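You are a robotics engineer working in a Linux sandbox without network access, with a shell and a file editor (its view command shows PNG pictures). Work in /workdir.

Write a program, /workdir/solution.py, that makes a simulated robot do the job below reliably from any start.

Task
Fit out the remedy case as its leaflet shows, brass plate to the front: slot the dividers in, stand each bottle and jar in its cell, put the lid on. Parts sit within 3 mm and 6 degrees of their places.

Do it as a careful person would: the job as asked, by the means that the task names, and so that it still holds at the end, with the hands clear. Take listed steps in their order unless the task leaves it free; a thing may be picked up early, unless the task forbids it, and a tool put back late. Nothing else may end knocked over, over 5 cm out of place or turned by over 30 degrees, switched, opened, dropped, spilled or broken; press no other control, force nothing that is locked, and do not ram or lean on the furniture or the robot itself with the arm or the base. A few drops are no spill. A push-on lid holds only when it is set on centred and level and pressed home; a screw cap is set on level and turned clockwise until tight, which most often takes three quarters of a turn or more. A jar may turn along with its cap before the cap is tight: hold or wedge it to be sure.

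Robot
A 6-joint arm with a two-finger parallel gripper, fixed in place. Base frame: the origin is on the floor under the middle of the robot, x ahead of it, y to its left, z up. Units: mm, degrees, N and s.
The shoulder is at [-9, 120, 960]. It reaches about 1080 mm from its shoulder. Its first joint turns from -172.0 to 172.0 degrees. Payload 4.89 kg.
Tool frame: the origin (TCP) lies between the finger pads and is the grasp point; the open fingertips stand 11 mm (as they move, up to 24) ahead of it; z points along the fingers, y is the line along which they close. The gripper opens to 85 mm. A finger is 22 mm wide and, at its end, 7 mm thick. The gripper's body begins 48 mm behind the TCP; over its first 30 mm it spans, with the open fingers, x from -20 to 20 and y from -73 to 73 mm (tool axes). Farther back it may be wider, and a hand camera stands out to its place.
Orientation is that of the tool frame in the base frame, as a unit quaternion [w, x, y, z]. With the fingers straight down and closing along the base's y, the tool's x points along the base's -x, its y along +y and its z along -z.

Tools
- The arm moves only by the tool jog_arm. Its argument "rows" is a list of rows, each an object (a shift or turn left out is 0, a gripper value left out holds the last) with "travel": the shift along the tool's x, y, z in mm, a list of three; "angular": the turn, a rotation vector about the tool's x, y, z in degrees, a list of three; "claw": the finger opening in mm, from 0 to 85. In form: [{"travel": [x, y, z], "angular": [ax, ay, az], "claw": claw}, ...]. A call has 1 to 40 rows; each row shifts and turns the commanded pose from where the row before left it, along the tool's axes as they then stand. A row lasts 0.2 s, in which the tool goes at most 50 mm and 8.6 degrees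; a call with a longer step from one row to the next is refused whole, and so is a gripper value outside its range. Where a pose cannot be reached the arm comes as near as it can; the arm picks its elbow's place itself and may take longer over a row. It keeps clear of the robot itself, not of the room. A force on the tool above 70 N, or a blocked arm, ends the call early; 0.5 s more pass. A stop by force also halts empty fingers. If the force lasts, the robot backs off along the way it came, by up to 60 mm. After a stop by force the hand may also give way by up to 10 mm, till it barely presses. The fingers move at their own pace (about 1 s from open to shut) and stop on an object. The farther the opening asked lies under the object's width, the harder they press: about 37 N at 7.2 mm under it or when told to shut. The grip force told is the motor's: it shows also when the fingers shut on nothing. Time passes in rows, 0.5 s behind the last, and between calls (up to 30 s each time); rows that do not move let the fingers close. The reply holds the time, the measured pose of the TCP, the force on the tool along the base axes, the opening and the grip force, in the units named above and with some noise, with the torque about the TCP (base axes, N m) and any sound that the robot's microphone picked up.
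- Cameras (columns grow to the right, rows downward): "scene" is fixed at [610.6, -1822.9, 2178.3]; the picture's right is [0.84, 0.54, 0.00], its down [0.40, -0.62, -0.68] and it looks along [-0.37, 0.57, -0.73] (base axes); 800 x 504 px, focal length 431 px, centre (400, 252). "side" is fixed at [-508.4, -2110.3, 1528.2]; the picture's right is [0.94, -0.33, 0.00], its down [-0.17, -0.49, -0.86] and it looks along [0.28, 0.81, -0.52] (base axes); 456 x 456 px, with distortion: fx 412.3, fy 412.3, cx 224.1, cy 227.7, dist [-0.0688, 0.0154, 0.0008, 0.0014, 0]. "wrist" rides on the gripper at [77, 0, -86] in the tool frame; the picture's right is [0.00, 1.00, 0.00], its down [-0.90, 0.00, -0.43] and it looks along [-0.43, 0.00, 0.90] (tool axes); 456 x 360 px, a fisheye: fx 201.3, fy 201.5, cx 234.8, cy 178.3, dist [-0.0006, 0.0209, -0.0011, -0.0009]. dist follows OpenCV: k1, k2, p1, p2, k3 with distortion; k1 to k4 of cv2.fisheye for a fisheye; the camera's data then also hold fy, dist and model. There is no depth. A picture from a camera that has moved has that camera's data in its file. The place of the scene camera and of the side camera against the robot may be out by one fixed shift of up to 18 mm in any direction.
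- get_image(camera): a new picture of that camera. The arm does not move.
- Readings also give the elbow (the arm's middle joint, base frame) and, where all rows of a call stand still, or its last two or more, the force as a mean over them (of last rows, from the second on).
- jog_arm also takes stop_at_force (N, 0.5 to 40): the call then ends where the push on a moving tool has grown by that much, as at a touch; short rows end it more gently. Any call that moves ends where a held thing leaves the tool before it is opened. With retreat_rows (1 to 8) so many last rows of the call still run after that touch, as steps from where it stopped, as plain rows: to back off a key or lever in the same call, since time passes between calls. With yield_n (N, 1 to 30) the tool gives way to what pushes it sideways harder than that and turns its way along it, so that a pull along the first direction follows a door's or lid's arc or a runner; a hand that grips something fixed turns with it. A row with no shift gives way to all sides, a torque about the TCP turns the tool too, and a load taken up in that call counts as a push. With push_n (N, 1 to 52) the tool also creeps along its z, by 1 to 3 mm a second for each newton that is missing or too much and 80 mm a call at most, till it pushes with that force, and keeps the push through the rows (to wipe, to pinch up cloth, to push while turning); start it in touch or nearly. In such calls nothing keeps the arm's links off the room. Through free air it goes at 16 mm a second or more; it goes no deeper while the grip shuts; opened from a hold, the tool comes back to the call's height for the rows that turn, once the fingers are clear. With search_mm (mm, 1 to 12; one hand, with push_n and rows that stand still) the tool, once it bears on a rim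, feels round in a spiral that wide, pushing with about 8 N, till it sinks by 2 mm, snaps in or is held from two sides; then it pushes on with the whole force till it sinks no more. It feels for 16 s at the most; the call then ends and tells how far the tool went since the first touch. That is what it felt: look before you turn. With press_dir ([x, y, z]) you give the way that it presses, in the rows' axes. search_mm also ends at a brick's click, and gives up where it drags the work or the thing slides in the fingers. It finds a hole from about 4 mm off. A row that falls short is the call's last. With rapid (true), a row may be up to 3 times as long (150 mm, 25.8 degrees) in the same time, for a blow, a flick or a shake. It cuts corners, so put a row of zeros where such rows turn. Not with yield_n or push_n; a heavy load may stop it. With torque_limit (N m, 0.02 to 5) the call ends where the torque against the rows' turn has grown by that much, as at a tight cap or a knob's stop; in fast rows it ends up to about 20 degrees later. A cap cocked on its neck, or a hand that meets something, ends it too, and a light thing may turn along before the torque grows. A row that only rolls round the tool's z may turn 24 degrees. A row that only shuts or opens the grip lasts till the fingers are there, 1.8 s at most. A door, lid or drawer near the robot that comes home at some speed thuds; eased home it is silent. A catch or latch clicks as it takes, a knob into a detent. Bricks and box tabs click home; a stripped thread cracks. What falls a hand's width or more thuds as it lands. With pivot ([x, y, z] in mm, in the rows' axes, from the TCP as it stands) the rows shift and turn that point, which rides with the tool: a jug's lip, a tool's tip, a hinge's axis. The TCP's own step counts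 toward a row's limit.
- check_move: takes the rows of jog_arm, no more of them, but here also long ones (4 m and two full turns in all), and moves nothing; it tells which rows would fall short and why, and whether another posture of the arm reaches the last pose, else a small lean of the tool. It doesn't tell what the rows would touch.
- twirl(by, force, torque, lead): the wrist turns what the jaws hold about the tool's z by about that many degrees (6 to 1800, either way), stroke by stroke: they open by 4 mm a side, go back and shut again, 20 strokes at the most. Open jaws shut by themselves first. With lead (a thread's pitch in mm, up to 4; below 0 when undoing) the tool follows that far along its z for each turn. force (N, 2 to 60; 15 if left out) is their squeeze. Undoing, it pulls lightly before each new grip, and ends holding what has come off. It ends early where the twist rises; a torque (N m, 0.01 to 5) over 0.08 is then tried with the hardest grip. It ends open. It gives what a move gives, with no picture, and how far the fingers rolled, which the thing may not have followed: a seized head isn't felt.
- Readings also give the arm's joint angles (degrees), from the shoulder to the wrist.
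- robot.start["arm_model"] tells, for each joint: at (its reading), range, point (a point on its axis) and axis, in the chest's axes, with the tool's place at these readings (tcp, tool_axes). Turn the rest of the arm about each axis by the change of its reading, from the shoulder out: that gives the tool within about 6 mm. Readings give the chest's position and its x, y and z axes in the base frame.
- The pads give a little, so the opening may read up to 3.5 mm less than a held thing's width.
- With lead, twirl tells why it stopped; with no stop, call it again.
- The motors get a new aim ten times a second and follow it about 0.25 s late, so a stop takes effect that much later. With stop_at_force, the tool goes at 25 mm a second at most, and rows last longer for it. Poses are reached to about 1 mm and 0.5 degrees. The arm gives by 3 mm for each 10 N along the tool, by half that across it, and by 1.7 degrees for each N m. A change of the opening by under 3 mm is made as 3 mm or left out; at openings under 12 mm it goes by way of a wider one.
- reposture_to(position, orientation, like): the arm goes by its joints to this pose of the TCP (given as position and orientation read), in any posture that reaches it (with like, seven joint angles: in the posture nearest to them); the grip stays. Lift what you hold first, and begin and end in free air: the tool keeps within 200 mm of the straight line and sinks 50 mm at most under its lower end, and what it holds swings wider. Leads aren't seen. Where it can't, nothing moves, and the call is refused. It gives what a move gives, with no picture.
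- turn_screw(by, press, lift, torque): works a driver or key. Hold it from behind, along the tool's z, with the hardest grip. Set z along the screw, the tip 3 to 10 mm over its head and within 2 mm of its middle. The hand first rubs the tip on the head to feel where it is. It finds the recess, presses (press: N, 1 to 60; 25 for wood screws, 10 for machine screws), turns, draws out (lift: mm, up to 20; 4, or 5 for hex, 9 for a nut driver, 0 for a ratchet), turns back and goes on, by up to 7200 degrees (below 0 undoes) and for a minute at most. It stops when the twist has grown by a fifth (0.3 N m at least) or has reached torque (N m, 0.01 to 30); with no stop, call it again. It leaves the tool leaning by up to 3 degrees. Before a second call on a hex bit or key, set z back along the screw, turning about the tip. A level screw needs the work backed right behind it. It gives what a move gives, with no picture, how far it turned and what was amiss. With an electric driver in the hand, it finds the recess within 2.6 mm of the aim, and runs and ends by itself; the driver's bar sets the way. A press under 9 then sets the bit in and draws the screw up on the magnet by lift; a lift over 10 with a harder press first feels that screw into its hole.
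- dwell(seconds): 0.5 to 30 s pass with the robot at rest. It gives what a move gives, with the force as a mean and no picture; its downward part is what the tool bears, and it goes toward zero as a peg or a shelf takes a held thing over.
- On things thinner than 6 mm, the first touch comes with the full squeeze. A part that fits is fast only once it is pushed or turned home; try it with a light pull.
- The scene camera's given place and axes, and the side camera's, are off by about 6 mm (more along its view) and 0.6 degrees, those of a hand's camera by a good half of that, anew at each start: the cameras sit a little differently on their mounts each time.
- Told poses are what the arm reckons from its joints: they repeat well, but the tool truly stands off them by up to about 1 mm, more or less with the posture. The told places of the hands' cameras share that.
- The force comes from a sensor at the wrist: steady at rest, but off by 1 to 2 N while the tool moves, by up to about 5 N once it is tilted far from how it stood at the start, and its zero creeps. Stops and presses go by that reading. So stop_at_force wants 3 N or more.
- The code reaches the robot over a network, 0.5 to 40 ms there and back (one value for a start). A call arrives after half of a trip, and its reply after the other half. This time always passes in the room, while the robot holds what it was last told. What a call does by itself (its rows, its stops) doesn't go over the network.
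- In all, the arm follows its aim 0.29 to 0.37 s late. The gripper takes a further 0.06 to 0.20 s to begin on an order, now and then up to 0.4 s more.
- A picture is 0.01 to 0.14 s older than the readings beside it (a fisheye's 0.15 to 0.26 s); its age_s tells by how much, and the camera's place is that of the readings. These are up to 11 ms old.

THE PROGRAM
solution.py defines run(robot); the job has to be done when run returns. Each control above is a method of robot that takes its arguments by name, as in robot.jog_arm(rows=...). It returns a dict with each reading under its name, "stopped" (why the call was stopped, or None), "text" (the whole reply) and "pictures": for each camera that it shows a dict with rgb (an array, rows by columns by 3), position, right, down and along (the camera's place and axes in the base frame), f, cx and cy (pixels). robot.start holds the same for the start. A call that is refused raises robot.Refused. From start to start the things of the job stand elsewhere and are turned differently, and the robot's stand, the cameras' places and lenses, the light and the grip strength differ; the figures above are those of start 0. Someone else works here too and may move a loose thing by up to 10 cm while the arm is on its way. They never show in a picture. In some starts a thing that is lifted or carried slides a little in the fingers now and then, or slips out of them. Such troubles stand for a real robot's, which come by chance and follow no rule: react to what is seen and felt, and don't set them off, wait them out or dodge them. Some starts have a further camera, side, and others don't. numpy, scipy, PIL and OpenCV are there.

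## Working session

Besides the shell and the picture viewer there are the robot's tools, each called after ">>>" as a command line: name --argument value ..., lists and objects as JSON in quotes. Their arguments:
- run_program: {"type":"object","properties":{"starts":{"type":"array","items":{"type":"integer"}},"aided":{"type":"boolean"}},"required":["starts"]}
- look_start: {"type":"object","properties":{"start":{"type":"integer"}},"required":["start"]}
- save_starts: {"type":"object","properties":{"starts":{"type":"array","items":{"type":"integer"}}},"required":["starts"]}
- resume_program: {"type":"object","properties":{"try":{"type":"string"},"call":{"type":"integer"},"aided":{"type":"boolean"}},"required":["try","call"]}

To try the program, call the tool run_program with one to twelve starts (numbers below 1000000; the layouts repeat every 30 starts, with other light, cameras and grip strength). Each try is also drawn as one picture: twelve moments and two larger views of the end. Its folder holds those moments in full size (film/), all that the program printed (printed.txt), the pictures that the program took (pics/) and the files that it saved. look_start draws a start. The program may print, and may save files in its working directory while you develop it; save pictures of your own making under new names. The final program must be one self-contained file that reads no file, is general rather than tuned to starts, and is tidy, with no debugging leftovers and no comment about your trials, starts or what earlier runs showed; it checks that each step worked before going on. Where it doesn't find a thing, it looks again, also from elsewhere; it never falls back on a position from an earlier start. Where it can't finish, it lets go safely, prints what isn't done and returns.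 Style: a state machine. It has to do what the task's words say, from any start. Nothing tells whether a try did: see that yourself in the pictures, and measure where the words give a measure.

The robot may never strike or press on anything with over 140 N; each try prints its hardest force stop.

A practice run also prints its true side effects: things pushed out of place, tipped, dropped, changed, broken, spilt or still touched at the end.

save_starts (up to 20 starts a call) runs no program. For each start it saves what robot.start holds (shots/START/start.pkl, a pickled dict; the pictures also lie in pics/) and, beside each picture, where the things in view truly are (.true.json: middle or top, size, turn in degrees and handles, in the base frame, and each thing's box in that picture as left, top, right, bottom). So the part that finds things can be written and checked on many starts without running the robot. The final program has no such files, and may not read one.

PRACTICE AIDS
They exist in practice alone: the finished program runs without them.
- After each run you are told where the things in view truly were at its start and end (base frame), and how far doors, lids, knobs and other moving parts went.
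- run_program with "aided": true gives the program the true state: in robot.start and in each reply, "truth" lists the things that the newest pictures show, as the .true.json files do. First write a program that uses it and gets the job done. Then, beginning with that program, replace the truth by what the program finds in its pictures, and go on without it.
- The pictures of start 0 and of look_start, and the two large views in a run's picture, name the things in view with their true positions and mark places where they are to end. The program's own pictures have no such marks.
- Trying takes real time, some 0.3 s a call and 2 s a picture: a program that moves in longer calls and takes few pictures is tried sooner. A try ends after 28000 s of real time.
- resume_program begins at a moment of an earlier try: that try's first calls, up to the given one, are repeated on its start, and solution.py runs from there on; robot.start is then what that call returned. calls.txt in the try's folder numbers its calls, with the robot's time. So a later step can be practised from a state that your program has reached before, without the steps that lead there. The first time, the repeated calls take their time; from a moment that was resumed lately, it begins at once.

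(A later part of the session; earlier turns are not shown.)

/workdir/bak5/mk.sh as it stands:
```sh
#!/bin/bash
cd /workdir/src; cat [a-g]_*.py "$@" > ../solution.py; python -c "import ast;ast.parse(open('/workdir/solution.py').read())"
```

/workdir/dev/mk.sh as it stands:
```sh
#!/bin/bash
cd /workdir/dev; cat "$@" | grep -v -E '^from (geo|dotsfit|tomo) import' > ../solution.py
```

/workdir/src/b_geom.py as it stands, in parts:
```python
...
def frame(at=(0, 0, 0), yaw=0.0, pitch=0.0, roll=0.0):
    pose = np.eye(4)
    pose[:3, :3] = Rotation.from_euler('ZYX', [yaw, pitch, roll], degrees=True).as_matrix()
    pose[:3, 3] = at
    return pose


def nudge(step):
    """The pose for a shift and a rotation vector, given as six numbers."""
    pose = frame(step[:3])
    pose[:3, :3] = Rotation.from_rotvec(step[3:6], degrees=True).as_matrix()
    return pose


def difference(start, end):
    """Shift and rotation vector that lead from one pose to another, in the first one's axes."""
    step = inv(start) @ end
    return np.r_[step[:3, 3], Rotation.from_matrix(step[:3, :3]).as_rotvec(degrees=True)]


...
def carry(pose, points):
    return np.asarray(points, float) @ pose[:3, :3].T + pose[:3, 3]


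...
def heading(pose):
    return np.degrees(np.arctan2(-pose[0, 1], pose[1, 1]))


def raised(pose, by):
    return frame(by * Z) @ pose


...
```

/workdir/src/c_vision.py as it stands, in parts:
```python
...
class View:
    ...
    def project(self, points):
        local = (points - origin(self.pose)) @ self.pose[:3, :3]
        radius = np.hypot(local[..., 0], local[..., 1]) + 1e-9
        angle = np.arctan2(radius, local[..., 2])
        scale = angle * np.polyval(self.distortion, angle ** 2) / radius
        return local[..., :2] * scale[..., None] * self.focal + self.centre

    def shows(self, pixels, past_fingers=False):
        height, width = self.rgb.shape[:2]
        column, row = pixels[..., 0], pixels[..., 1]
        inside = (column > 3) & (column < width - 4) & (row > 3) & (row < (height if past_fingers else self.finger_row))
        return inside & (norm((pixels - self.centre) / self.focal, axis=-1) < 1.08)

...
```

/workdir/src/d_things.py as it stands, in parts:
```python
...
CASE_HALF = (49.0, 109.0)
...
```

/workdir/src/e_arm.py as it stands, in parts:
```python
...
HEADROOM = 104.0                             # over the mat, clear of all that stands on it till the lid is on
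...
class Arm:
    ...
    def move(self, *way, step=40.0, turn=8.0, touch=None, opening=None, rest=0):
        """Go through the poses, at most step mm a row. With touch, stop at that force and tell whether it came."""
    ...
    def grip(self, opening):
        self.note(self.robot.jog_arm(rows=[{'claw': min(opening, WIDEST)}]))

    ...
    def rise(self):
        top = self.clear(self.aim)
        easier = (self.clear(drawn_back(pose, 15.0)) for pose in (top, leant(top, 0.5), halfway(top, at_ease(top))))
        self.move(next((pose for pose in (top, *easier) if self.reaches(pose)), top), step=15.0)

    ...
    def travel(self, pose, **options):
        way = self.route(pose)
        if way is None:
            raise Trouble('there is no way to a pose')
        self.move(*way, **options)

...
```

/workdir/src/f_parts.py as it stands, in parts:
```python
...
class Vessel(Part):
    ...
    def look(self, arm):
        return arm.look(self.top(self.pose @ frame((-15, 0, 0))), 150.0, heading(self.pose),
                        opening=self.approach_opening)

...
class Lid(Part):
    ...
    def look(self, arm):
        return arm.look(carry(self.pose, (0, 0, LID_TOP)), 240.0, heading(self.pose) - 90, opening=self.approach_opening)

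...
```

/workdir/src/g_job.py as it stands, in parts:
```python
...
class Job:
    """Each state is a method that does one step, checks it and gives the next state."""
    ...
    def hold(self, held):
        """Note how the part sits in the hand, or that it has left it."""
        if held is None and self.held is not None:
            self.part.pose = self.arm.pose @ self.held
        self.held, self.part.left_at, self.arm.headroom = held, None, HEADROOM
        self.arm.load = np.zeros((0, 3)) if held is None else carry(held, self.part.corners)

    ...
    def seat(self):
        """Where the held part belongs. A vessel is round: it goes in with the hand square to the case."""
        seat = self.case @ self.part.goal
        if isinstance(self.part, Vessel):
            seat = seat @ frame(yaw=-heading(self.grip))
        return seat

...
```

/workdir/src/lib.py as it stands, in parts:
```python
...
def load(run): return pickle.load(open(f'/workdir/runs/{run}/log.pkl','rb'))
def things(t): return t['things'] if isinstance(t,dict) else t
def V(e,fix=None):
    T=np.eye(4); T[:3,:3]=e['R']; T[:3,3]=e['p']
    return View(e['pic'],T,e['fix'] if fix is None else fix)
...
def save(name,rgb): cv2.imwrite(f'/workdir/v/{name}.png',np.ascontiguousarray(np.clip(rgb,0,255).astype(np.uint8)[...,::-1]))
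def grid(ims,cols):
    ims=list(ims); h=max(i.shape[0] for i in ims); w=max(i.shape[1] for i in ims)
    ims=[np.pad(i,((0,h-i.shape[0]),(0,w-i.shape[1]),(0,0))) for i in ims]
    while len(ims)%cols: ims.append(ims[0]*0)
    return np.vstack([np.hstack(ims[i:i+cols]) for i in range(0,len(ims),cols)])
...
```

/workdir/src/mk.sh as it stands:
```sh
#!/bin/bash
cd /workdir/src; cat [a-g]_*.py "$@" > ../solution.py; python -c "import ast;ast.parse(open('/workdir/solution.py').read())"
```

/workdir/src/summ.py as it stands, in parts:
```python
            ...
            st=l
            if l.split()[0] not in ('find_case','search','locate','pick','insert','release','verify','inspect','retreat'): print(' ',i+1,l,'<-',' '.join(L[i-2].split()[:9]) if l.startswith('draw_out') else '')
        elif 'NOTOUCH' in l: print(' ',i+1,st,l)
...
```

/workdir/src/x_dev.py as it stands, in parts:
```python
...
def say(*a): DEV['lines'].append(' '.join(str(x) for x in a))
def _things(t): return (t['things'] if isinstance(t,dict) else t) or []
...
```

```bash
cd /workdir/src; sed -i "s/'find_case','search','locate'/'find_case','survey','record','approach','locate'/" summ.py; python summ.py 027 | cut -c1-170 | awk '/^==/{n=0} {n++; if(n<=11) print}'
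```

```text
== 027_start150 end t 1337.0
  82 insert hawthorn bottle  fit #61 [-2.8 -1.4 -2.3 0.3 4.3 0. ] 0.65 true [1.2 1.1 1.2] tilt 0
  85 draw_out hawthorn bottle t 346.5 <- touch 5.0 short of aim [-0.4 -0.5 50.8] F
  90 insert hawthorn bottle  fit #64 [-1.4 -1.4 -2.4 0.2 3.7 0. ] 0.60 true [0. 1.4 1.7] tilt 0
  153 pick yarrow bottle t 484.4   ! Dropped t 493.9 in pick from pick [-0.2  0.8 42.8] the part slipped out of the fingers
  154 pick yarrow bottle t 484.4   ! trouble the part slipped out of the fingers
  155 start_over yarrow bottle t 493.9 <- 
  157 locate yarrow bottle t 495.9   ! MOVED yarrow tincture bottle [ 666. -122.  791.] [  4. -74. -31.]
  158 locate yarrow bottle  fit #84 [4.9 4.3 0. 0. 0. 0. ] 0.20 true [ -5.5 -78.7 -73.9] tilt 105
  159 locate yarrow bottle t 495.9   ! trouble it is not where it was
  160 search yarrow bottle t 497.6 <- 
== 027_start151 end t 778.3
  68 pick long divider t 284.2   ! Dropped t 293.6 in pick from pick [-0.8 -0.7 28.5] the part slipped out of the fingers
  69 pick long divider t 284.2   ! trouble the part slipped out of the fingers
  70 start_over long divider t 293.6 <- 
  71 hunt long divider t 296.1 <- 
  77 fetch long divider t 329.0 <- 
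  80 regrip long divider t 362.2 <- 
== 027_start152 end t 736.6
== 027_start153 end t 719.1
== 027_start154 end t 788.0
  11 insert short divider 1 t 88.7    NOTOUCH 5.0 [-0.3 -0.2  0.7] [-4.1 -0.6  2.4]
  79 verify long divider  fit #58 [ 0.2 1.4 0.8 0. -0.2 0. ] 0.35 true [ 0.9 -0.8 -0.5] tilt 0
  80 press long divider t 325.8 <- 
  141 draw_out thyme bottle t 470.2 <- touch 5.0 short of aim [-0.5 0.2 50.5] F
  149 draw_out thyme bottle t 488.9 <- touch 5.0 short of aim [-0.3 0.3 51. ]
  157 draw_out thyme bottle t 504.9 <- touch 5.0 short of aim [-0.6 -0.3 52.5] F
  251 search linden jar t 704.2 <- 
== 027_start155 end t 951.3
  38 insert short divider 3 t 185.3   ! Dropped t 188.6 in insert from pick [ -49.3 -246.4  101.8] the part slipped out of the fingers
  39 insert short divider 3 t 185.3   ! trouble the part slipped out of the fingers
  40 start_over short divider 3 t 188.6 <- 
  41 hunt short divider 3 t 190.8 <- 
  47 fetch short divider 3 t 217.7 <- 
  51 put_down short divider 3 t 248.2 <- 
  53 hunt short divider 3 t 265.4 <- 
  59 fetch short divider 3 t 294.7 <- 
  63 put_down short divider 3 t 330.1 <- 
  65 hunt short divider 3 t 349.1 <- 
== 027_start156 end t 684.5
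== 027_start157 end t 1039.5
  189 search sage jar t 591.4 <- 
  190 search sage jar t 591.4   ! trouble it is not to be seen
  191 search sage jar t 691.3 <- 
  192 search sage jar t 691.3   ! trouble it is not to be seen
  193 search sage jar t 795.2 <- 
== 027_start158 end t 714.8
  164 insert violet jar  fit #86 [-1.8 -0.3 4.8 -0.5 -0.2 0. ] 0.53 true [ 1.9 0.2 -3.8] tilt 0
== 027_start159 end t 696.2
  66 insert long divider t 286.2    NOTOUCH 4.0 [-1.  -1.7  0.2] [-1.3 -4.1 -0.6]
== 027_start160 end t 712.0
  38 insert short divider 3  fit #42 [0.1 1.2 0. 0. 0. 0. ] 0.84 true [-0.1 -0.3 -6.6] tilt 5
  39 insert short divider 3 t 180.9    NOTOUCH 5.0 [-0.9  0.2  1.1] [-0.2  0.3  4.6]
  42 draw_out short divider 3 t 200.8 <- touch 5.0 short of aim [-0.9 -0.2 48.3] F
  46 regrip short divider 3 t 206.8 <- 
== 027_start161 end t 1299.6
  82 pick hawthorn bottle t 342.9   ! Dropped t 353.4 in pick from pick [-0.3  0.2 91. ] the part slipped out of the fingers
  83 pick hawthorn bottle t 342.9   ! trouble the part slipped out of the fingers
  84 start_over hawthorn bottle t 353.4 <- 
  86 locate hawthorn bottle t 355.6   ! MOVED hawthorn tincture bottle [586.  60. 791.] [ -4.  57. -22.]
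  87 locate hawthorn bottle  fit #61 [-1.7 -5.1 0. 0. 0. 0. ] 0.18 true [ 9.6 61.6 -113.7] tilt 90
  88 locate hawthorn bottle t 355.6   ! trouble it is not where it was
  89 search hawthorn bottle t 357.3 <- 
  90 search hawthorn bottle t 357.3   ! trouble it is not to be seen
  91 search hawthorn bottle t 455.9 <- 
  92 search hawthorn bottle t 455.9   ! trouble it is not to be seen
```

```bash
cd /workdir/src; cat c_vision.py d_things.py
```

```text
# --------------------------------------------------------------------------------------------- vision

FINGER_CORNER = (11.0, 0.0, 26.0)           # in the tool frame; the hand hides what lies below it in a picture
BRIGHTER = np.array([1.0, 1.0, 1.0]) / 3    # how the log colour changes from a dark box to its surroundings
BLUER = np.array([-1.0, 0.0, 1.0])          # the same from pale wood to the mat
DARK = 16.0                                 # added to all colours, so that the grain in shadows counts for less
FAINT_EDGE = 0.03                           # change of log colour per pixel that counts half


class View:
    """One picture of the wrist camera, a fisheye."""

    def __init__(self, picture, tool, correction):
        self.rgb = picture['rgb'].astype(np.float32) + DARK
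        self.tool = tool
        self.focal = np.array([picture['f'], picture['fy']])
        self.centre = np.array([picture['cx'], picture['cy']])
        self.distortion = np.r_[picture['dist'][3::-1], 1.0]
        self.told = frame(picture['position'])
        axes = np.transpose([picture['right'], picture['down'], picture['along']])
        self.told[:3, :3] = Rotation.from_matrix(axes).as_matrix()
        self.pose = self.told @ nudge(correction)
        self.finger_row = self.project(carry(tool, FINGER_CORNER))[1]

    def project(self, points):
        local = (points - origin(self.pose)) @ self.pose[:3, :3]
        radius = np.hypot(local[..., 0], local[..., 1]) + 1e-9
        angle = np.arctan2(radius, local[..., 2])
        scale = angle * np.polyval(self.distortion, angle ** 2) / radius
        return local[..., :2] * scale[..., None] * self.focal + self.centre

    def shows(self, pixels, past_fingers=False):
        height, width = self.rgb.shape[:2]
        column, row = pixels[..., 0], pixels[..., 1]
        inside = (column > 3) & (column < width - 4) & (row > 3) & (row < (height if past_fingers else self.finger_row))
        return inside & (norm((pixels - self.centre) / self.focal, axis=-1) < 1.08)

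    def sample(self, pixels):
        """Colours at a grid or a list of pixels."""
        grid = pixels.reshape(len(pixels), -1, 2).astype(np.float32)
        colours = cv2.remap(self.rgb, grid, None, cv2.INTER_CUBIC, borderMode=cv2.BORDER_REPLICATE)
        return np.maximum(colours, DARK).reshape(*pixels.shape[:-1], 3)

    def colours(self, pose, points):
        """Colours at points that are given in a thing's frame."""
        return self.sample(self.project(carry(pose, points)))


@dataclass
class Edges:
    """Points on the edges of a thing, each with the edge's direction and the way out of the thing."""
    points: np.ndarray
    along: np.ndarray
    outward: np.ndarray

    def __add__(self, other):
        return Edges(np.vstack([self.points, other.points]), np.vstack([self.along, other.along]),
                     np.vstack([self.outward, other.outward]))

    def __getitem__(self, which):
        return Edges(self.points[which], self.along[which], self.outward[which])


def joined(edges):
    return sum(edges[1:], edges[0])


def line(start, end, outward, count):
    start, end = np.array(start, float), np.array(end, float)
    points = start + ((np.arange(count) + 0.5) / count)[:, None] * (end - start)
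    return Edges(points, np.tile((end - start) / norm(end - start), (count, 1)), np.tile(outward, (count, 1)))


def circle(centre, radius, count):
    angle = np.arange(count) * 2 * np.pi / count
    outward = np.c_[np.cos(angle), np.sin(angle), 0 * angle]
    return Edges(centre + radius * outward, np.cross(Z, outward), outward)


def side(half, height, outward):
    """The edge on one side of a level rectangle."""
    along = np.cross(Z, outward)
    middle = outward * np.r_[half, 0] + height * Z
    reach = along * np.r_[half, 0]
    return line(middle - reach, middle + reach, outward, 14)


def rectangle(half, height):
    return joined([side(half, height, outward) for outward in (X, Y, -X, -Y)])


def box_outline(half, height, steepest=np.inf):
    """Outline of a box, as a function of the place it is seen from; without far sides seen at too flat a slope."""
    def outline(eye):
        sides = []
        for outward in (X, Y, -X, -Y):
            beyond = abs(outward[:2]) @ half - outward @ eye
            edge = side(half, height if beyond > 0 else 0, outward)
            sides.append(edge if beyond < steepest * (eye[2] - height) else edge[:0])
        return joined(sides)
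    return outline


def cylinder_outline(radius, bottom, top, eye):
    """The two rims' visible halves and the two sides of an upright cylinder."""
    upper, lower = circle(top * Z, radius, 24), circle(bottom * Z, radius, 24)
    facing = upper.outward @ eye > radius
    edges = upper[~facing] + lower[facing]
    distance = norm(eye[:2])
    if distance > 1.5 * radius:
        for turn in np.array([-1, 1]) * np.degrees(np.arccos(radius / distance)):
            outward = carry(frame(yaw=turn), np.r_[eye[:2], 0] / distance)
            edges += line(radius * outward + bottom * Z, radius * outward + top * Z, outward, int((top - bottom) / 8))
    return edges


def edge_strength(slope, contrast):
    """Strength of a change of log colour: of any kind, or of the kind that contrast names."""
    return norm(slope, axis=-1) / np.sqrt(3) if contrast is None else np.maximum(slope @ contrast, 0)


def scan(views, edges, contrast, around, half, yaws=(0,), cell=2.0, count=1):
    """Try the level edges of a thing at every place in a window round a pose, in each of the yaws.

    Gives the best poses, each with its score between 0 and 1.
    """
    reach = np.ceil(norm(edges.points[:, :2], axis=1).max() / cell).astype(int) + 1
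    inner = np.ceil(np.array(half) / cell).astype(int)
    grid = cell * np.stack(np.meshgrid(*[np.arange(-n, n + 1) for n in inner + reach], [0], indexing='ij'), -1)[:, :, 0]
    slopes, maps = {}, {}
    for height in set(edges.points[:, 2]):
        slopes[height] = []
        for view in views:
            pixels = view.project(carry(around, grid + height * Z))
            flat = cv2.GaussianBlur(np.log(view.sample(pixels)), (0, 0), 0.8)
            slopes[height].append((np.gradient(flat, axis=0), np.gradient(flat, axis=1), view.shows(pixels)))

    def edge_map(height, direction):
        if (height, direction) not in maps:
            cos, sin = np.cos(direction * np.pi / 12), np.sin(direction * np.pi / 12)
            total, seen = 0, 0
            for down, right, shown in slopes[height]:
                across = edge_strength(cos * down + sin * right, contrast)
                strength = np.maximum(across - edge_strength(cos * right - sin * down, None), 0)
                total, seen = total + shown * np.sqrt(strength / (strength + 2 * FAINT_EDGE)), seen + shown
            maps[height, direction] = (total / np.maximum(seen, min(len(views), 1.3))).astype(np.float32) ** 2
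        return maps[height, direction]

    quarters = np.rint(np.arctan2(edges.outward[:, 1], edges.outward[:, 0]) * 2 / np.pi + 0.01).astype(int) % 4
    scores = []
    for yaw in yaws:
        turn = frame(yaw=yaw)
        cells = np.rint(carry(turn, edges.points)[:, :2] / cell).astype(int) + reach
        outward = carry(turn, edges.outward)
        directions = np.rint(np.arctan2(outward[:, 1], outward[:, 0]) * 12 / np.pi).astype(int) % 24
        sums = np.zeros((4, *(2 * inner + 1)), np.float32)
        for (i, j), height, direction, quarter in zip(cells, edges.points[:, 2], directions, quarters):
            sums[quarter] += edge_map(height, direction)[i:i + sums.shape[1], j:j + sums.shape[2]]
        scores.append(np.prod(sums / np.bincount(quarters)[:, None, None] + 0.03, axis=0) ** 0.25)
    best, best_yaw = np.max(scores, axis=0), np.argmax(scores, axis=0)
    peaks = np.argwhere(best == ndimage.maximum_filter(best, int(20 / cell) | 1))
    peaks = sorted(peaks, key=lambda peak: -best[tuple(peak)])[:count]
    return [(around @ frame(np.r_[(peak - inner) * cell, 0], yaws[best_yaw[tuple(peak)]]), best[tuple(peak)])
            for peak in peaks]


class Crossings:
    """The edges that a picture shows near a thing's outline, looked for across that outline."""
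    STEP = 0.25

    def __init__(self, view, pose, outline, contrast, reach, past_fingers=False):
        edges = outline(carry(inv(pose), origin(view.pose)))
        self.expected = len(edges.points)
        edges = edges[view.shows(view.project(carry(pose, edges.points)), past_fingers)]
        self.view, self.points = view, edges.points
        self.pixels = view.project(carry(pose, edges.points))
        along = view.project(carry(pose, edges.points + 0.1 * edges.along)) - self.pixels
        along /= norm(along, axis=1, keepdims=True)
        outward = view.project(carry(pose, edges.points + 0.1 * edges.outward)) - self.pixels
        self.normal = along[:, ::-1] * [1, -1]
        self.normal *= np.where(np.sum(self.normal * outward, 1, keepdims=True) < 0, -1, 1)
        self.offsets = np.arange(-reach, reach + self.STEP / 2, self.STEP)
        self.peaks = np.zeros((len(self.points), len(self.offsets)))
        if len(self.points):
            lines = self.pixels[:, None] + self.offsets[:, None] * self.normal[:, None]
            colours = np.mean([view.sample(lines + k * along[:, None]) for k in (-1.5, -0.5, 0.5, 1.5)], axis=0)
            slope = ndimage.gaussian_filter1d(colours, 0.6 / self.STEP, axis=1, order=1, mode='nearest') / self.STEP
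            slope /= 0.75 * ndimage.maximum_filter1d(colours, 25, axis=1)
            strength = edge_strength(slope, contrast)
            is_peak = strength == ndimage.maximum_filter1d(strength, 9, axis=1)
            doubt = FAINT_EDGE
            if contrast is not None:    # a box stands on plain ground: further edges just outside speak against it
                unrest = ndimage.maximum_filter1d(edge_strength(slope, None), 17, axis=1)
                doubt = doubt + 2 * ndimage.shift(unrest, (0, -20), order=0)
            self.peaks = is_peak * strength ** 2 / (strength ** 2 + doubt ** 2)

    def offset_at(self, pose):
        """How far, in pixels, each point moves across its edge when the thing has this pose."""
        return np.sum((self.view.project(carry(pose, self.points)) - self.pixels) * self.normal, axis=1)

    def support(self, width):
        """Peaks widened to bells, so that a point near an edge scores too."""
        bell = -0.5 * (np.arange(-3 * width, 3 * width + 1e-6, self.STEP) / width) ** 2
        return np.exp(ndimage.grey_dilation(np.log(self.peaks + 1e-6), structure=bell[None], mode='nearest'))

    def nearest(self):
        """Offset and weight of the best edge close to each point."""
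        weights = self.peaks * np.exp(-0.5 * self.offsets ** 2)
        return self.offsets[weights.argmax(1)], weights.max(1)


def fit(views, poses, outline, contrast, spread, pivot=(0, 0, 0), past_fingers=False):
    """Shift and turn a thing till its outline lies on the edges in the pictures.

    poses is its pose, or one pose for each view where it rides with the hand; spread is how far
    it may be off along and about each of its axes. Gives the correction, to be applied on the
    right of the pose, and the share of the outline that was found.
    """
    poses = np.broadcast_to(poses, (len(views), 4, 4))
    spread = np.array(spread, float)
    random = np.random.default_rng(0)

    def correction(step):
        return frame(pivot) @ nudge(step * spread) @ frame(-np.array(pivot))

    step, share = np.zeros(6), 0.0
    for reach, width, scatter in ((24, 1.5, 0.6), (6, 0.75, 0.12), (4, 0.5, 0.03)):
        found = [Crossings(view, pose @ correction(step), outline, contrast, reach, past_fingers)
                 for view, pose in zip(views, poses)]
        if sum(len(each.points) for each in found) < 0.3 * found[0].expected:
            return correction(step), 0.0
        slopes = np.stack([np.concatenate([each.offset_at(pose @ correction(step + 0.01 * axis)) / 0.01
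                                           for each, pose in zip(found, poses)]) for axis in np.eye(6)])
        support = np.vstack([each.support(width) for each in found])
        rows = np.arange(len(support))
        mean, cloud = np.zeros(6), scatter * np.eye(6)
        for size in (4000, 800, 400, 400, 400, 400):
            tries = mean + random.standard_normal((size, 6)) @ cloud
            columns = np.clip(np.rint((tries @ slopes + reach) / Crossings.STEP), 0, support.shape[1] - 1).astype(int)
            scores = support[rows, columns].mean(1) - 0.01 * np.sum((step + tries) ** 2, axis=1)
            best = tries[np.argsort(-scores)[:24]]
            mean, share = best[:6].mean(0), scores.max()
            cloud = np.linalg.cholesky(np.cov(best.T) + 1e-8 * np.eye(6)).T
        step = step + mean
    return correction(step), share


# --------------------------------------------------------------------------------------------- things

MAT_HALF, MAT_HEIGHT = (160.0, 390.0), 12.0
CASE_HALF = (49.0, 109.0)
CASE_FLOOR, CASE_SHOULDER, CASE_LIP = 10.0, 48.0, 57.0
CASE_OUTLINE = box_outline(CASE_HALF, CASE_SHOULDER, steepest=0.36)
LID_TOP, HANDLE_HEIGHT, HANDLE_RADIUS = 51.0, 81.0, 6.0

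# The leaflet's plan: name, cell (x, y in the case) and colour of each bottle, then of each jar.
# The dots on the floor of the case have the same colours.
RED, BLUE, YELLOW, GREEN, WHITE = (198, 72, 62), (75, 98, 145), (210, 155, 40), (92, 125, 62), (208, 180, 158)
VIOLET, ORANGE, PINK, AMBER, CORK = (110, 68, 120), (185, 85, 26), (200, 116, 124), (88, 52, 32), (145, 105, 75)
PLAN = (
    ('hawthorn bottle', (20, 80), RED), ('valerian bottle', (20, 40), BLUE), ('arnica bottle', (20, 0), YELLOW),
    ('thyme bottle', (20, -40), GREEN), ('yarrow bottle', (20, -80), WHITE),
    ('violet jar', (-20, 80), VIOLET), ('marigold jar', (-20, 40), ORANGE), ('sage jar', (-20, 0), GREEN),
    ('rose jar', (-20, -40), PINK), ('linden jar', (-20, -80), YELLOW),
)
DOTS = joined([circle((*cell, CASE_FLOOR), 11.0, 20) for _, cell, _ in PLAN])


@dataclass(frozen=True)
class VesselShape:
    """Shape of a bottle or jar: a body, a stopper on it, and a coloured disc on top."""
    radius: float
    foot: float
    shoulder: float
    stopper_radius: float
    neck: float
    height: float
    disc_radius: float
    label: float = None

    def outline(self, eye):
        body = cylinder_outline(self.radius, self.foot, self.shoulder, eye)
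        if self.label:
            band = circle(self.label * Z, self.radius, 24)
            body += band[band.outward @ eye > 2 * self.radius]
        for height in (self.neck, self.height):
            sight = body.points + (eye - body.points) * ((height - body.points[:, 2:]) / (eye[2] - body.points[:, 2:]))
            body = body[norm(sight[:, :2], axis=1) > self.stopper_radius + 1]
        return body + self.top_outline(eye)

    def top_outline(self, eye):
        stopper = cylinder_outline(self.stopper_radius, self.neck, self.height, eye)
        return stopper + circle(self.height * Z, self.disc_radius, 24)


BOTTLE = VesselShape(radius=15.9, foot=1.0, shoulder=47.0, stopper_radius=10.3, neck=60.0, height=78.0, disc_radius=10.3,
                     label=43.5)
JAR = VesselShape(radius=16.5, foot=1.0, shoulder=52.0, stopper_radius=11.0, neck=63.0, height=80.0, disc_radius=8.9)


def hue(colour):
    """Colour without its brightness, as two numbers."""
    return np.log(colour) @ np.array([[1.0, -1.0, 0.0], [0.5, 0.5, -1.0]]).T


def vessel_colours(views, pose, past_fingers=False):
    """Colours seen on the top, the shoulder and the stopper's side of a vessel, as three lists."""
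    patches = [[], [], []]
    for view in views:
        eye = carry(inv(pose), origin(view.pose))
        angles = np.arctan2(eye[1], eye[0]) + np.radians([-50, -25, 0, 25, 50])
        facing = np.c_[np.cos(angles), np.sin(angles), 0 * angles]
        side_on = norm(eye[:2]) > 0.25 * (eye[2] - 70)
        for patch, radius, height in list(zip(patches, (4.0, 15.0, 10.5), (79.0, 53.0, 71.0)))[:2 + side_on]:
            pixels = view.project(carry(pose, radius * facing + height * Z))
            patch.extend(view.sample(pixels)[view.shows(pixels, past_fingers)])
    return [np.reshape(patch, (-1, 3)) for patch in patches]


def colour_miss(seen, expected):
    """How far patches of seen colours are from the expected ones. Glare and blur may only bleach a colour."""
    total, count = 0.0, 0.0
    for colours, wanted, weight in zip(seen, np.array(expected) + DARK, (2.0, 1.0, 1.0)):
        if len(colours):
            glare = colours.max(1) > 250
            pale = np.where(glare[:, None], 0.0, hue(np.array(WHITE) + DARK))
            hues, full = hue(colours) - pale, hue(wanted) - pale
            depth = np.clip(np.sum(hues * full, 1) / (np.sum(full * full, 1) + 1e-6), np.where(glare, 0.1, 0.65), 1.25)
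            miss = np.minimum(norm((hues - depth[:, None] * full) * [1.0, 0.6], axis=1), 0.4)
            trust = np.where(glare, 0.3, 1.0)
            total, count = total + weight * np.mean(trust * miss), count + weight * np.mean(trust)
    if not (len(seen[0]) and len(seen[1])):
        return 1.0
    darker = np.log(np.median(seen[0].sum(1)) / np.median(seen[1].sum(1)))
    wanted = np.log((sum(expected[0]) + 3 * DARK) / (sum(expected[1]) + 3 * DARK))
    return total / count + 0.15 * np.clip(max(wanted - darker - 0.25, darker - wanted - 0.5), 0, 0.5)


def find_dots(view, around, half, cell=3.0):
    """Pose of the empty case by the pattern of dots on its floor, and how well the colours agree (up to 1)."""
    reach, inner = int(90 / cell), np.ceil(np.array(half) / cell).astype(int)
    grid = cell * np.stack(np.meshgrid(*[np.arange(-n, n + 1) for n in inner + reach], [0], indexing='ij'), -1)[:, :, 0]
    pixels = view.project(carry(around, grid + CASE_FLOOR * Z))
    hues = cv2.GaussianBlur((hue(view.sample(pixels)) * view.shows(pixels)[..., None]).astype(np.float32), (0, 0), 1.0)
    spots = np.array([(*spot, 0) for _, spot, _ in PLAN] + [(x, y, 0) for x in (-20, 20) for y in (-60, -20, 20, 60)])
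    pattern = hue(np.array([colour for *_, colour in PLAN]) + DARK)
    pattern = np.vstack([pattern - pattern.mean(0), np.zeros((8, 2))]).astype(np.float32)
    best = (around, -1.0)
    for yaw in range(-180, 180, 4):
        cells = np.rint(carry(frame(yaw=yaw), spots)[:, :2] / cell).astype(int) + reach
        seen = np.stack([hues[i:i + 2 * inner[0] + 1, j:j + 2 * inner[1] + 1] for i, j in cells])
        seen -= seen.mean(0)
        match = np.einsum('kijc,kc->ij', seen, pattern) / np.sqrt(np.einsum('kijc,kijc->ij', seen, seen) + 0.1)
        peak = np.unravel_index(match.argmax(), match.shape)
        if match[peak] / norm(pattern) > best[1]:
            best = (around @ frame(np.r_[(peak - inner) * cell, 0], yaw), match[peak] / norm(pattern))
    return best


def calibrate(views, poses):
    """From views of the dots, each with the pose it gave: the case's pose and the camera's correction."""
    case, correction = poses[0], np.zeros(6)
    for _ in range(3):
        found = [Crossings(view, pose, lambda eye: DOTS, None, 4) for view, pose in zip(views, poses)]
        edges = [each.nearest() for each in found]

        def errors(unknown):
            misses = []
            for each, (offset, weight) in zip(found, edges):
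                each.view.pose = each.view.told @ nudge(unknown[4:])
                misses.append((each.offset_at(case @ frame(unknown[:3], unknown[3])) - offset) * weight)
            return np.concatenate(misses + [unknown[4:] / [4, 4, 4, 0.4, 0.4, 0.4]])

        solved = least_squares(errors, np.r_[0, 0, 0, 0, correction], loss='soft_l1', f_scale=0.5)
        case, correction = case @ frame(solved.x[:3], solved.x[3]), solved.x[4:]
        poses = [case] * len(views)
    return case, correction


class Rim:
    """The look of the case's rim from above its two ends. Later pictures are laid on it to see how the case has moved."""
    CELL = 0.5
    GRID = np.moveaxis(np.mgrid[-60:60.1:CELL, -120:120.1:CELL, 52:53][..., 0], 0, -1)

    def __init__(self, views, case):
        self.pattern = self.flatten(views, case)
        beyond = np.max(abs(self.GRID[..., :2]) - CASE_HALF, axis=-1)
        self.band = ((beyond > -9) & (beyond < 3) & (abs(self.GRID[..., 1]) > 20)).astype(np.uint8)

    def flatten(self, views, case):
        halves = []
        for view in views:
            grey = np.log(view.colours(case, self.GRID).mean(-1))
            detail = cv2.GaussianBlur(grey, (0, 0), 1.0) - cv2.GaussianBlur(grey, (0, 0), 4.0)
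            halves.append(detail / np.sqrt(cv2.GaussianBlur(detail ** 2, (0, 0), 8.0) + FAINT_EDGE ** 2))
        return np.where(self.GRID[..., 1] > 0, *halves).astype(np.float32)

    def find(self, views, guess):
        """How well the rim is recognised (up to 1) and the case's pose, which must be within 2 mm of the guess."""
        try:
            match, warp = cv2.findTransformECC(self.pattern, self.flatten(views, guess), np.eye(2, 3, dtype=np.float32),
                                               cv2.MOTION_EUCLIDEAN, (3, 40, 1e-4), self.band, 3)
        except cv2.error:
            return 0.0, guess
        middle = (np.array(self.band.shape[::-1]) - 1) / 2
        y, x = (warp @ np.r_[middle, 1] - middle) * self.CELL
        return match, guess @ frame((x, y, 0), -np.degrees(np.arcsin(warp[1, 0])))


def handle_outline(eye):
    """The two sides of the lid's handle."""
    middle = HANDLE_HEIGHT * Z
    across = np.cross(Y, eye - middle)
    across /= norm(across)
    return joined([line(middle + HANDLE_RADIUS * outward - 32 * Y, middle + HANDLE_RADIUS * outward + 32 * Y, outward, 10)
                   for outward in (across, -across)])


def lid_outline(eye):
    return box_outline(CASE_HALF, LID_TOP)(eye) + handle_outline(eye)


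def handle_shows(views, lid):
    """Whether the handle's place is yellower than the lid's top beside it."""
    def yellowness(xs, height):
        colours = np.vstack([view.colours(lid, [(x, y, height) for x in xs for y in range(-30, 31, 10)]) for view in views])
        return np.median(np.log(colours[:, 1] / colours[:, 2]))
    return yellowness((-3, 0, 3), HANDLE_HEIGHT) > yellowness((-36, 36), LID_TOP) + 0.12


def find_box(views, half, height, contrast, around, window, yaws):
    """The box of this size in a window round a pose: the share of its outline that was found, and its pose."""
    found = []
    for guess, _ in scan(views, rectangle(half, height) + rectangle(half, 0), contrast, around, window, yaws, count=6):
        correction, share = fit(views, guess, box_outline(half, height), contrast, (8, 8, 0, 0, 0, 3))
        found.append((share, guess @ correction))
    return max(found, key=first)


def find_lid(views, around, window):
    """The lid's pose in a window round a pose, or None."""
    edges = rectangle(CASE_HALF, LID_TOP) + rectangle(CASE_HALF, 0) + handle_outline(1000 * Z)
    found = [(0.4, None)]
    for guess, _ in scan(views, edges, None, around, window, range(-90, 90, 3), count=8):
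        correction, share = fit(views, guess, lid_outline, None, (8, 8, 0, 0, 0, 3))
        if handle_shows(views, guess @ correction):
            found.append((share, guess @ correction))
    return max(found, key=first)[1]


PLATE_HEIGHT, PLATE_HALF_THICK = 40.0, 1.5
PLATE_MIDDLE = PLATE_HEIGHT / 2 * Z


def plate_outline(half_length):
    """Outline of a divider, which is long along its x: both top edges and, seen from beside, the two ends."""
    def outline(eye):
        corners = np.array([[-half_length, 0, PLATE_HEIGHT], [half_length, 0, PLATE_HEIGHT]])
        edges = [line(*(corners + PLATE_HALF_THICK * outward), outward, 20) for outward in (Y, -Y)]
        if abs(eye[1]) > 30:
            edges += [line(corner, corner - 24 * Z, outward, 5) for corner, outward in zip(corners, (-X, X))]
        return joined(edges)
    return outline


def plate_tip_outline(half_length):
    """What shows of a divider in the hand: the sides of its top edge, and the end that points away from the hand."""
    def outline(eye):
        tip = np.array([-half_length, 0, 0 if eye[0] < -half_length else PLATE_HEIGHT])
        top = np.array([[-half_length, 0, PLATE_HEIGHT], [0, 0, PLATE_HEIGHT]])
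        sides = [line(*(top + PLATE_HALF_THICK * outward), outward, 8) for outward in (Y, -Y)]
        return joined(sides + [line(tip - 0.1 * Y, tip + 0.1 * Y, -X - Z * (tip[2] == 0), 10)])
    return outline


def plate_sides(half_length, notches, notch_span):
    """The edges of both faces of a divider: at its bottom, its top, each of its ends and its notches."""
    def pair(start, end, outward, count):
        return joined([line((start[0], y, start[1]), (end[0], y, end[1]), outward, count)
                       for y in (-PLATE_HALF_THICK, PLATE_HALF_THICK)])

    sides = [pair((-half_length, z), (half_length, z), way * Z, 6 + int(half_length / 12))
             for z, way in ((0, -1), (PLATE_HEIGHT, 1))]
    sides += [pair((way * half_length, 0), (way * half_length, PLATE_HEIGHT), way * X, 5) for way in (-1, 1)]
    return sides + [joined([pair(*[(x + 2 * way, z) for z in notch_span], -way * X, 1 + 4 // len(notches))
                            for x, way in product(notches, (-1, 1))])]
```

```bash
cd /workdir/src; cat > t_ly.py <<'E'
exec(open('lib.py').read())
ims=[]
for run,name,rng in (('027_start161','hawthorn',range(61,95)),('027_start150','yarrow',range(84,120))):
    L=load(run); n=0
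    for i in rng:
        ts=[t for t in things(L[i]['truth']) if name in t['name']]
        if not ts: continue
        v=V(L[i]); p=v.project(np.array(ts[0]['centre']))
        if not v.shows(p) or norm(p-v.centre)>150: continue
        im=cv2.getRectSubPix(L[i]['pic']['rgb'],(130,110),tuple(p.tolist())); ims.append(cv2.resize(im,None,fx=3,fy=3,interpolation=cv2.INTER_CUBIC)); n+=1
        if n==4: print(ts[0]); break
save('a',grid(ims,4))
E
python t_ly.py
```

```text
{'name': 'hawthorn tincture bottle', 'centre': [582.0, 117.0, 769.0], 'size': [33.0, 33.0, 78.0], 'yaw': -176.0, 'tilt': 90, 'foot_top_z': [748.0, 790.0]}
{'name': 'yarrow tincture bottle', 'centre': [670.0, -196.0, 760.0], 'size': [33.0, 33.0, 78.0], 'yaw': 63.0, 'tilt': 105, 'foot_top_z': [732.0, 788.0]}
```

View /workdir/v/a.png

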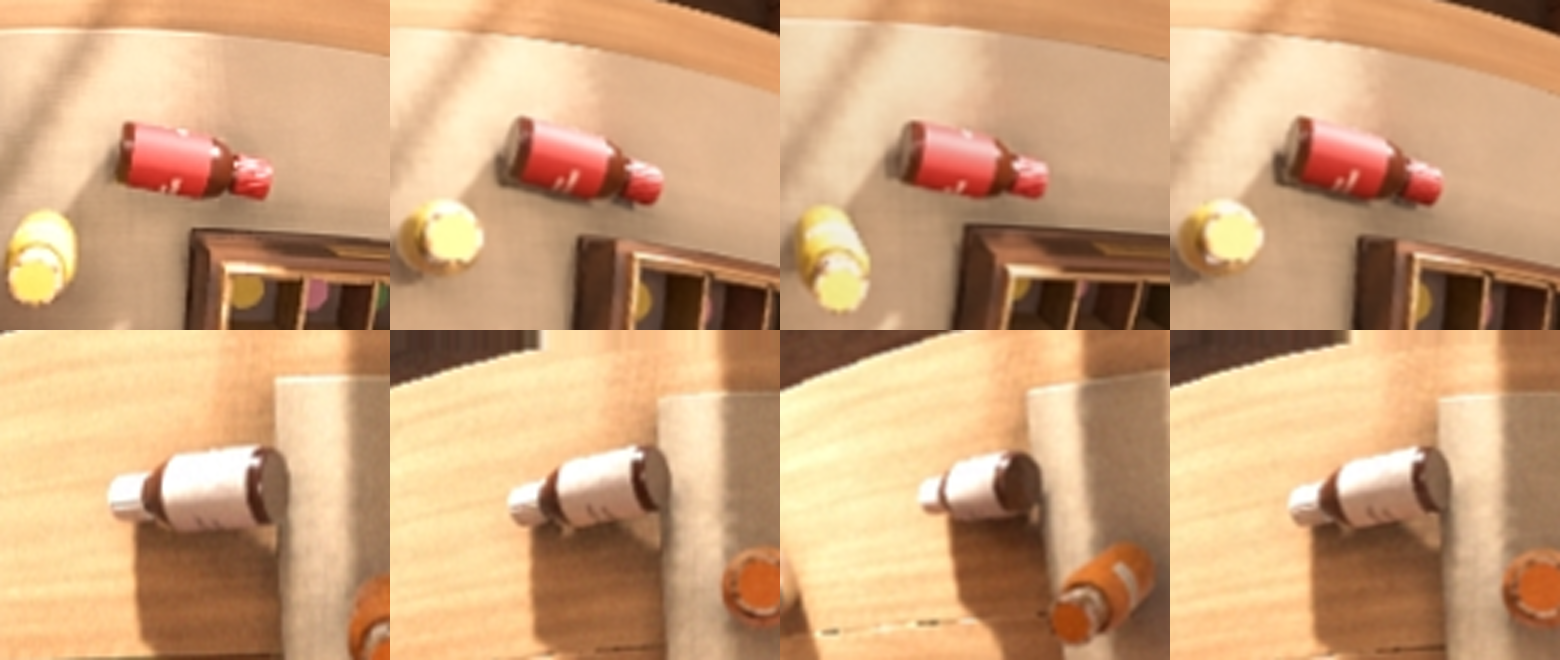

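```bash
cd /workdir/src; cat > x_vdata.py <<'E'
# ---- harness: my own drops of vessels, pictures only
CASES=[]; _ins=Job.insert; DONE=set(); BLOCK=[]
def _truth(part,es):
    ts=[t for e in es for t in _things(e['truth']) if part.name.split()[0] in t['name']]
    return ts[-1] if ts else None
def _shoot(j,kind):
    arm,part=j.arm,j.part; j.hold(None); arm.headroom=150; arm.grip(40.); arm.rise(); n=len(LOG); rng=np.random.default_rng(n)
    for x,way in ((-110,1),(50,-1)):
        for y in range(-400,401,200):
            try: arm.look(carry(j.case,(x,y*way,0)),330.,heading(j.case))
            except Trouble as e: say('sweep',x,y*way,e)
    m=len(LOG); t=_truth(part,LOG[n:])
    if t:
        at=t['centre']+rng.normal(0,6,3)
        for tilt,roll in ((24,0),(0,24),(-16,0),(0,-24)):
            try: arm.look(at,215.,heading(j.case),tilt,roll)
            except Trouble as e: say('close',e)
        t=_truth(part,LOG[n:]); c=carry(inv(j.case),t['centre'])
        if all(abs(c[:2])<CASE_HALF): BLOCK.append(1)
        CASES.append(dict(n=j.parts.index(part),kind=kind,sweep=(n,m),close=(m,len(LOG)),truth=t,case=j.case,racks=[j.parts[0].rack.pose,j.parts[4].rack.pose],parts=[(p.pose,p.done) for p in j.parts]))
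        say('CASE',part.name,kind,np.rint(c).astype(int),t['tilt'])
    else: say('CASE',part.name,kind,'gone')
    part.done,part.pose=True,None; arm.headroom=HEADROOM+30*len(BLOCK[:1])
    return j.next_part
def _insert(j):
    arm,part=j.arm,j.part
    if part.name in DONE or not isinstance(part,Vessel): return _ins(j)
    DONE.add(part.name); rng=np.random.default_rng(int(abs(j.case[0,3]*1000))%100000+len(DONE))
    kind=rng.choice(['lift','lift','lift','way']+['none','none']*(not BLOCK)+['case','case']*(len(DONE)>5 and not BLOCK))
    if kind=='none': return _ins(j)
    tilt=nudge(np.r_[0,0,0,rng.normal(0,9,2),0])
    if kind=='lift': pose=raised(part.home,rng.uniform(30,100))@tilt
    elif kind=='way': pose=part.home@nudge(difference(part.home,j.seat())*rng.uniform(.1,.6))@tilt
    else: pose=j.seat()@frame((*rng.normal(0,15,2),0))@tilt
    try:
        arm.travel(pose@j.grip)
        if kind=='lift': arm.move(pose@j.grip,step=10)
    except Trouble as e: say('harness',e)
    arm.grip(40.0); arm.move(arm.aim,rest=10)
    return _shoot(j,kind)
Job.insert=_insert
_at2=Job.after_trouble
def _a2(j,state,t):
    if isinstance(j.part,Vessel) and j.held is None and j.part.setbacks<2:
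        j.part.setbacks+=1; say('  ! trouble',t); return lambda: _shoot(j,'natural '+type(t).__name__)
    return _at2(j,state,t)
Job.after_trouble=_a2
Job.report=lambda j: pickle.dump(CASES,open('cases.pkl','wb'))
_np=Job.next_part
Job.next_part=lambda j: j.report if j.parts[14].done else _np(j)
E
./mk.sh x_dev.py x_vdata.py
```

```text
(no output)
```

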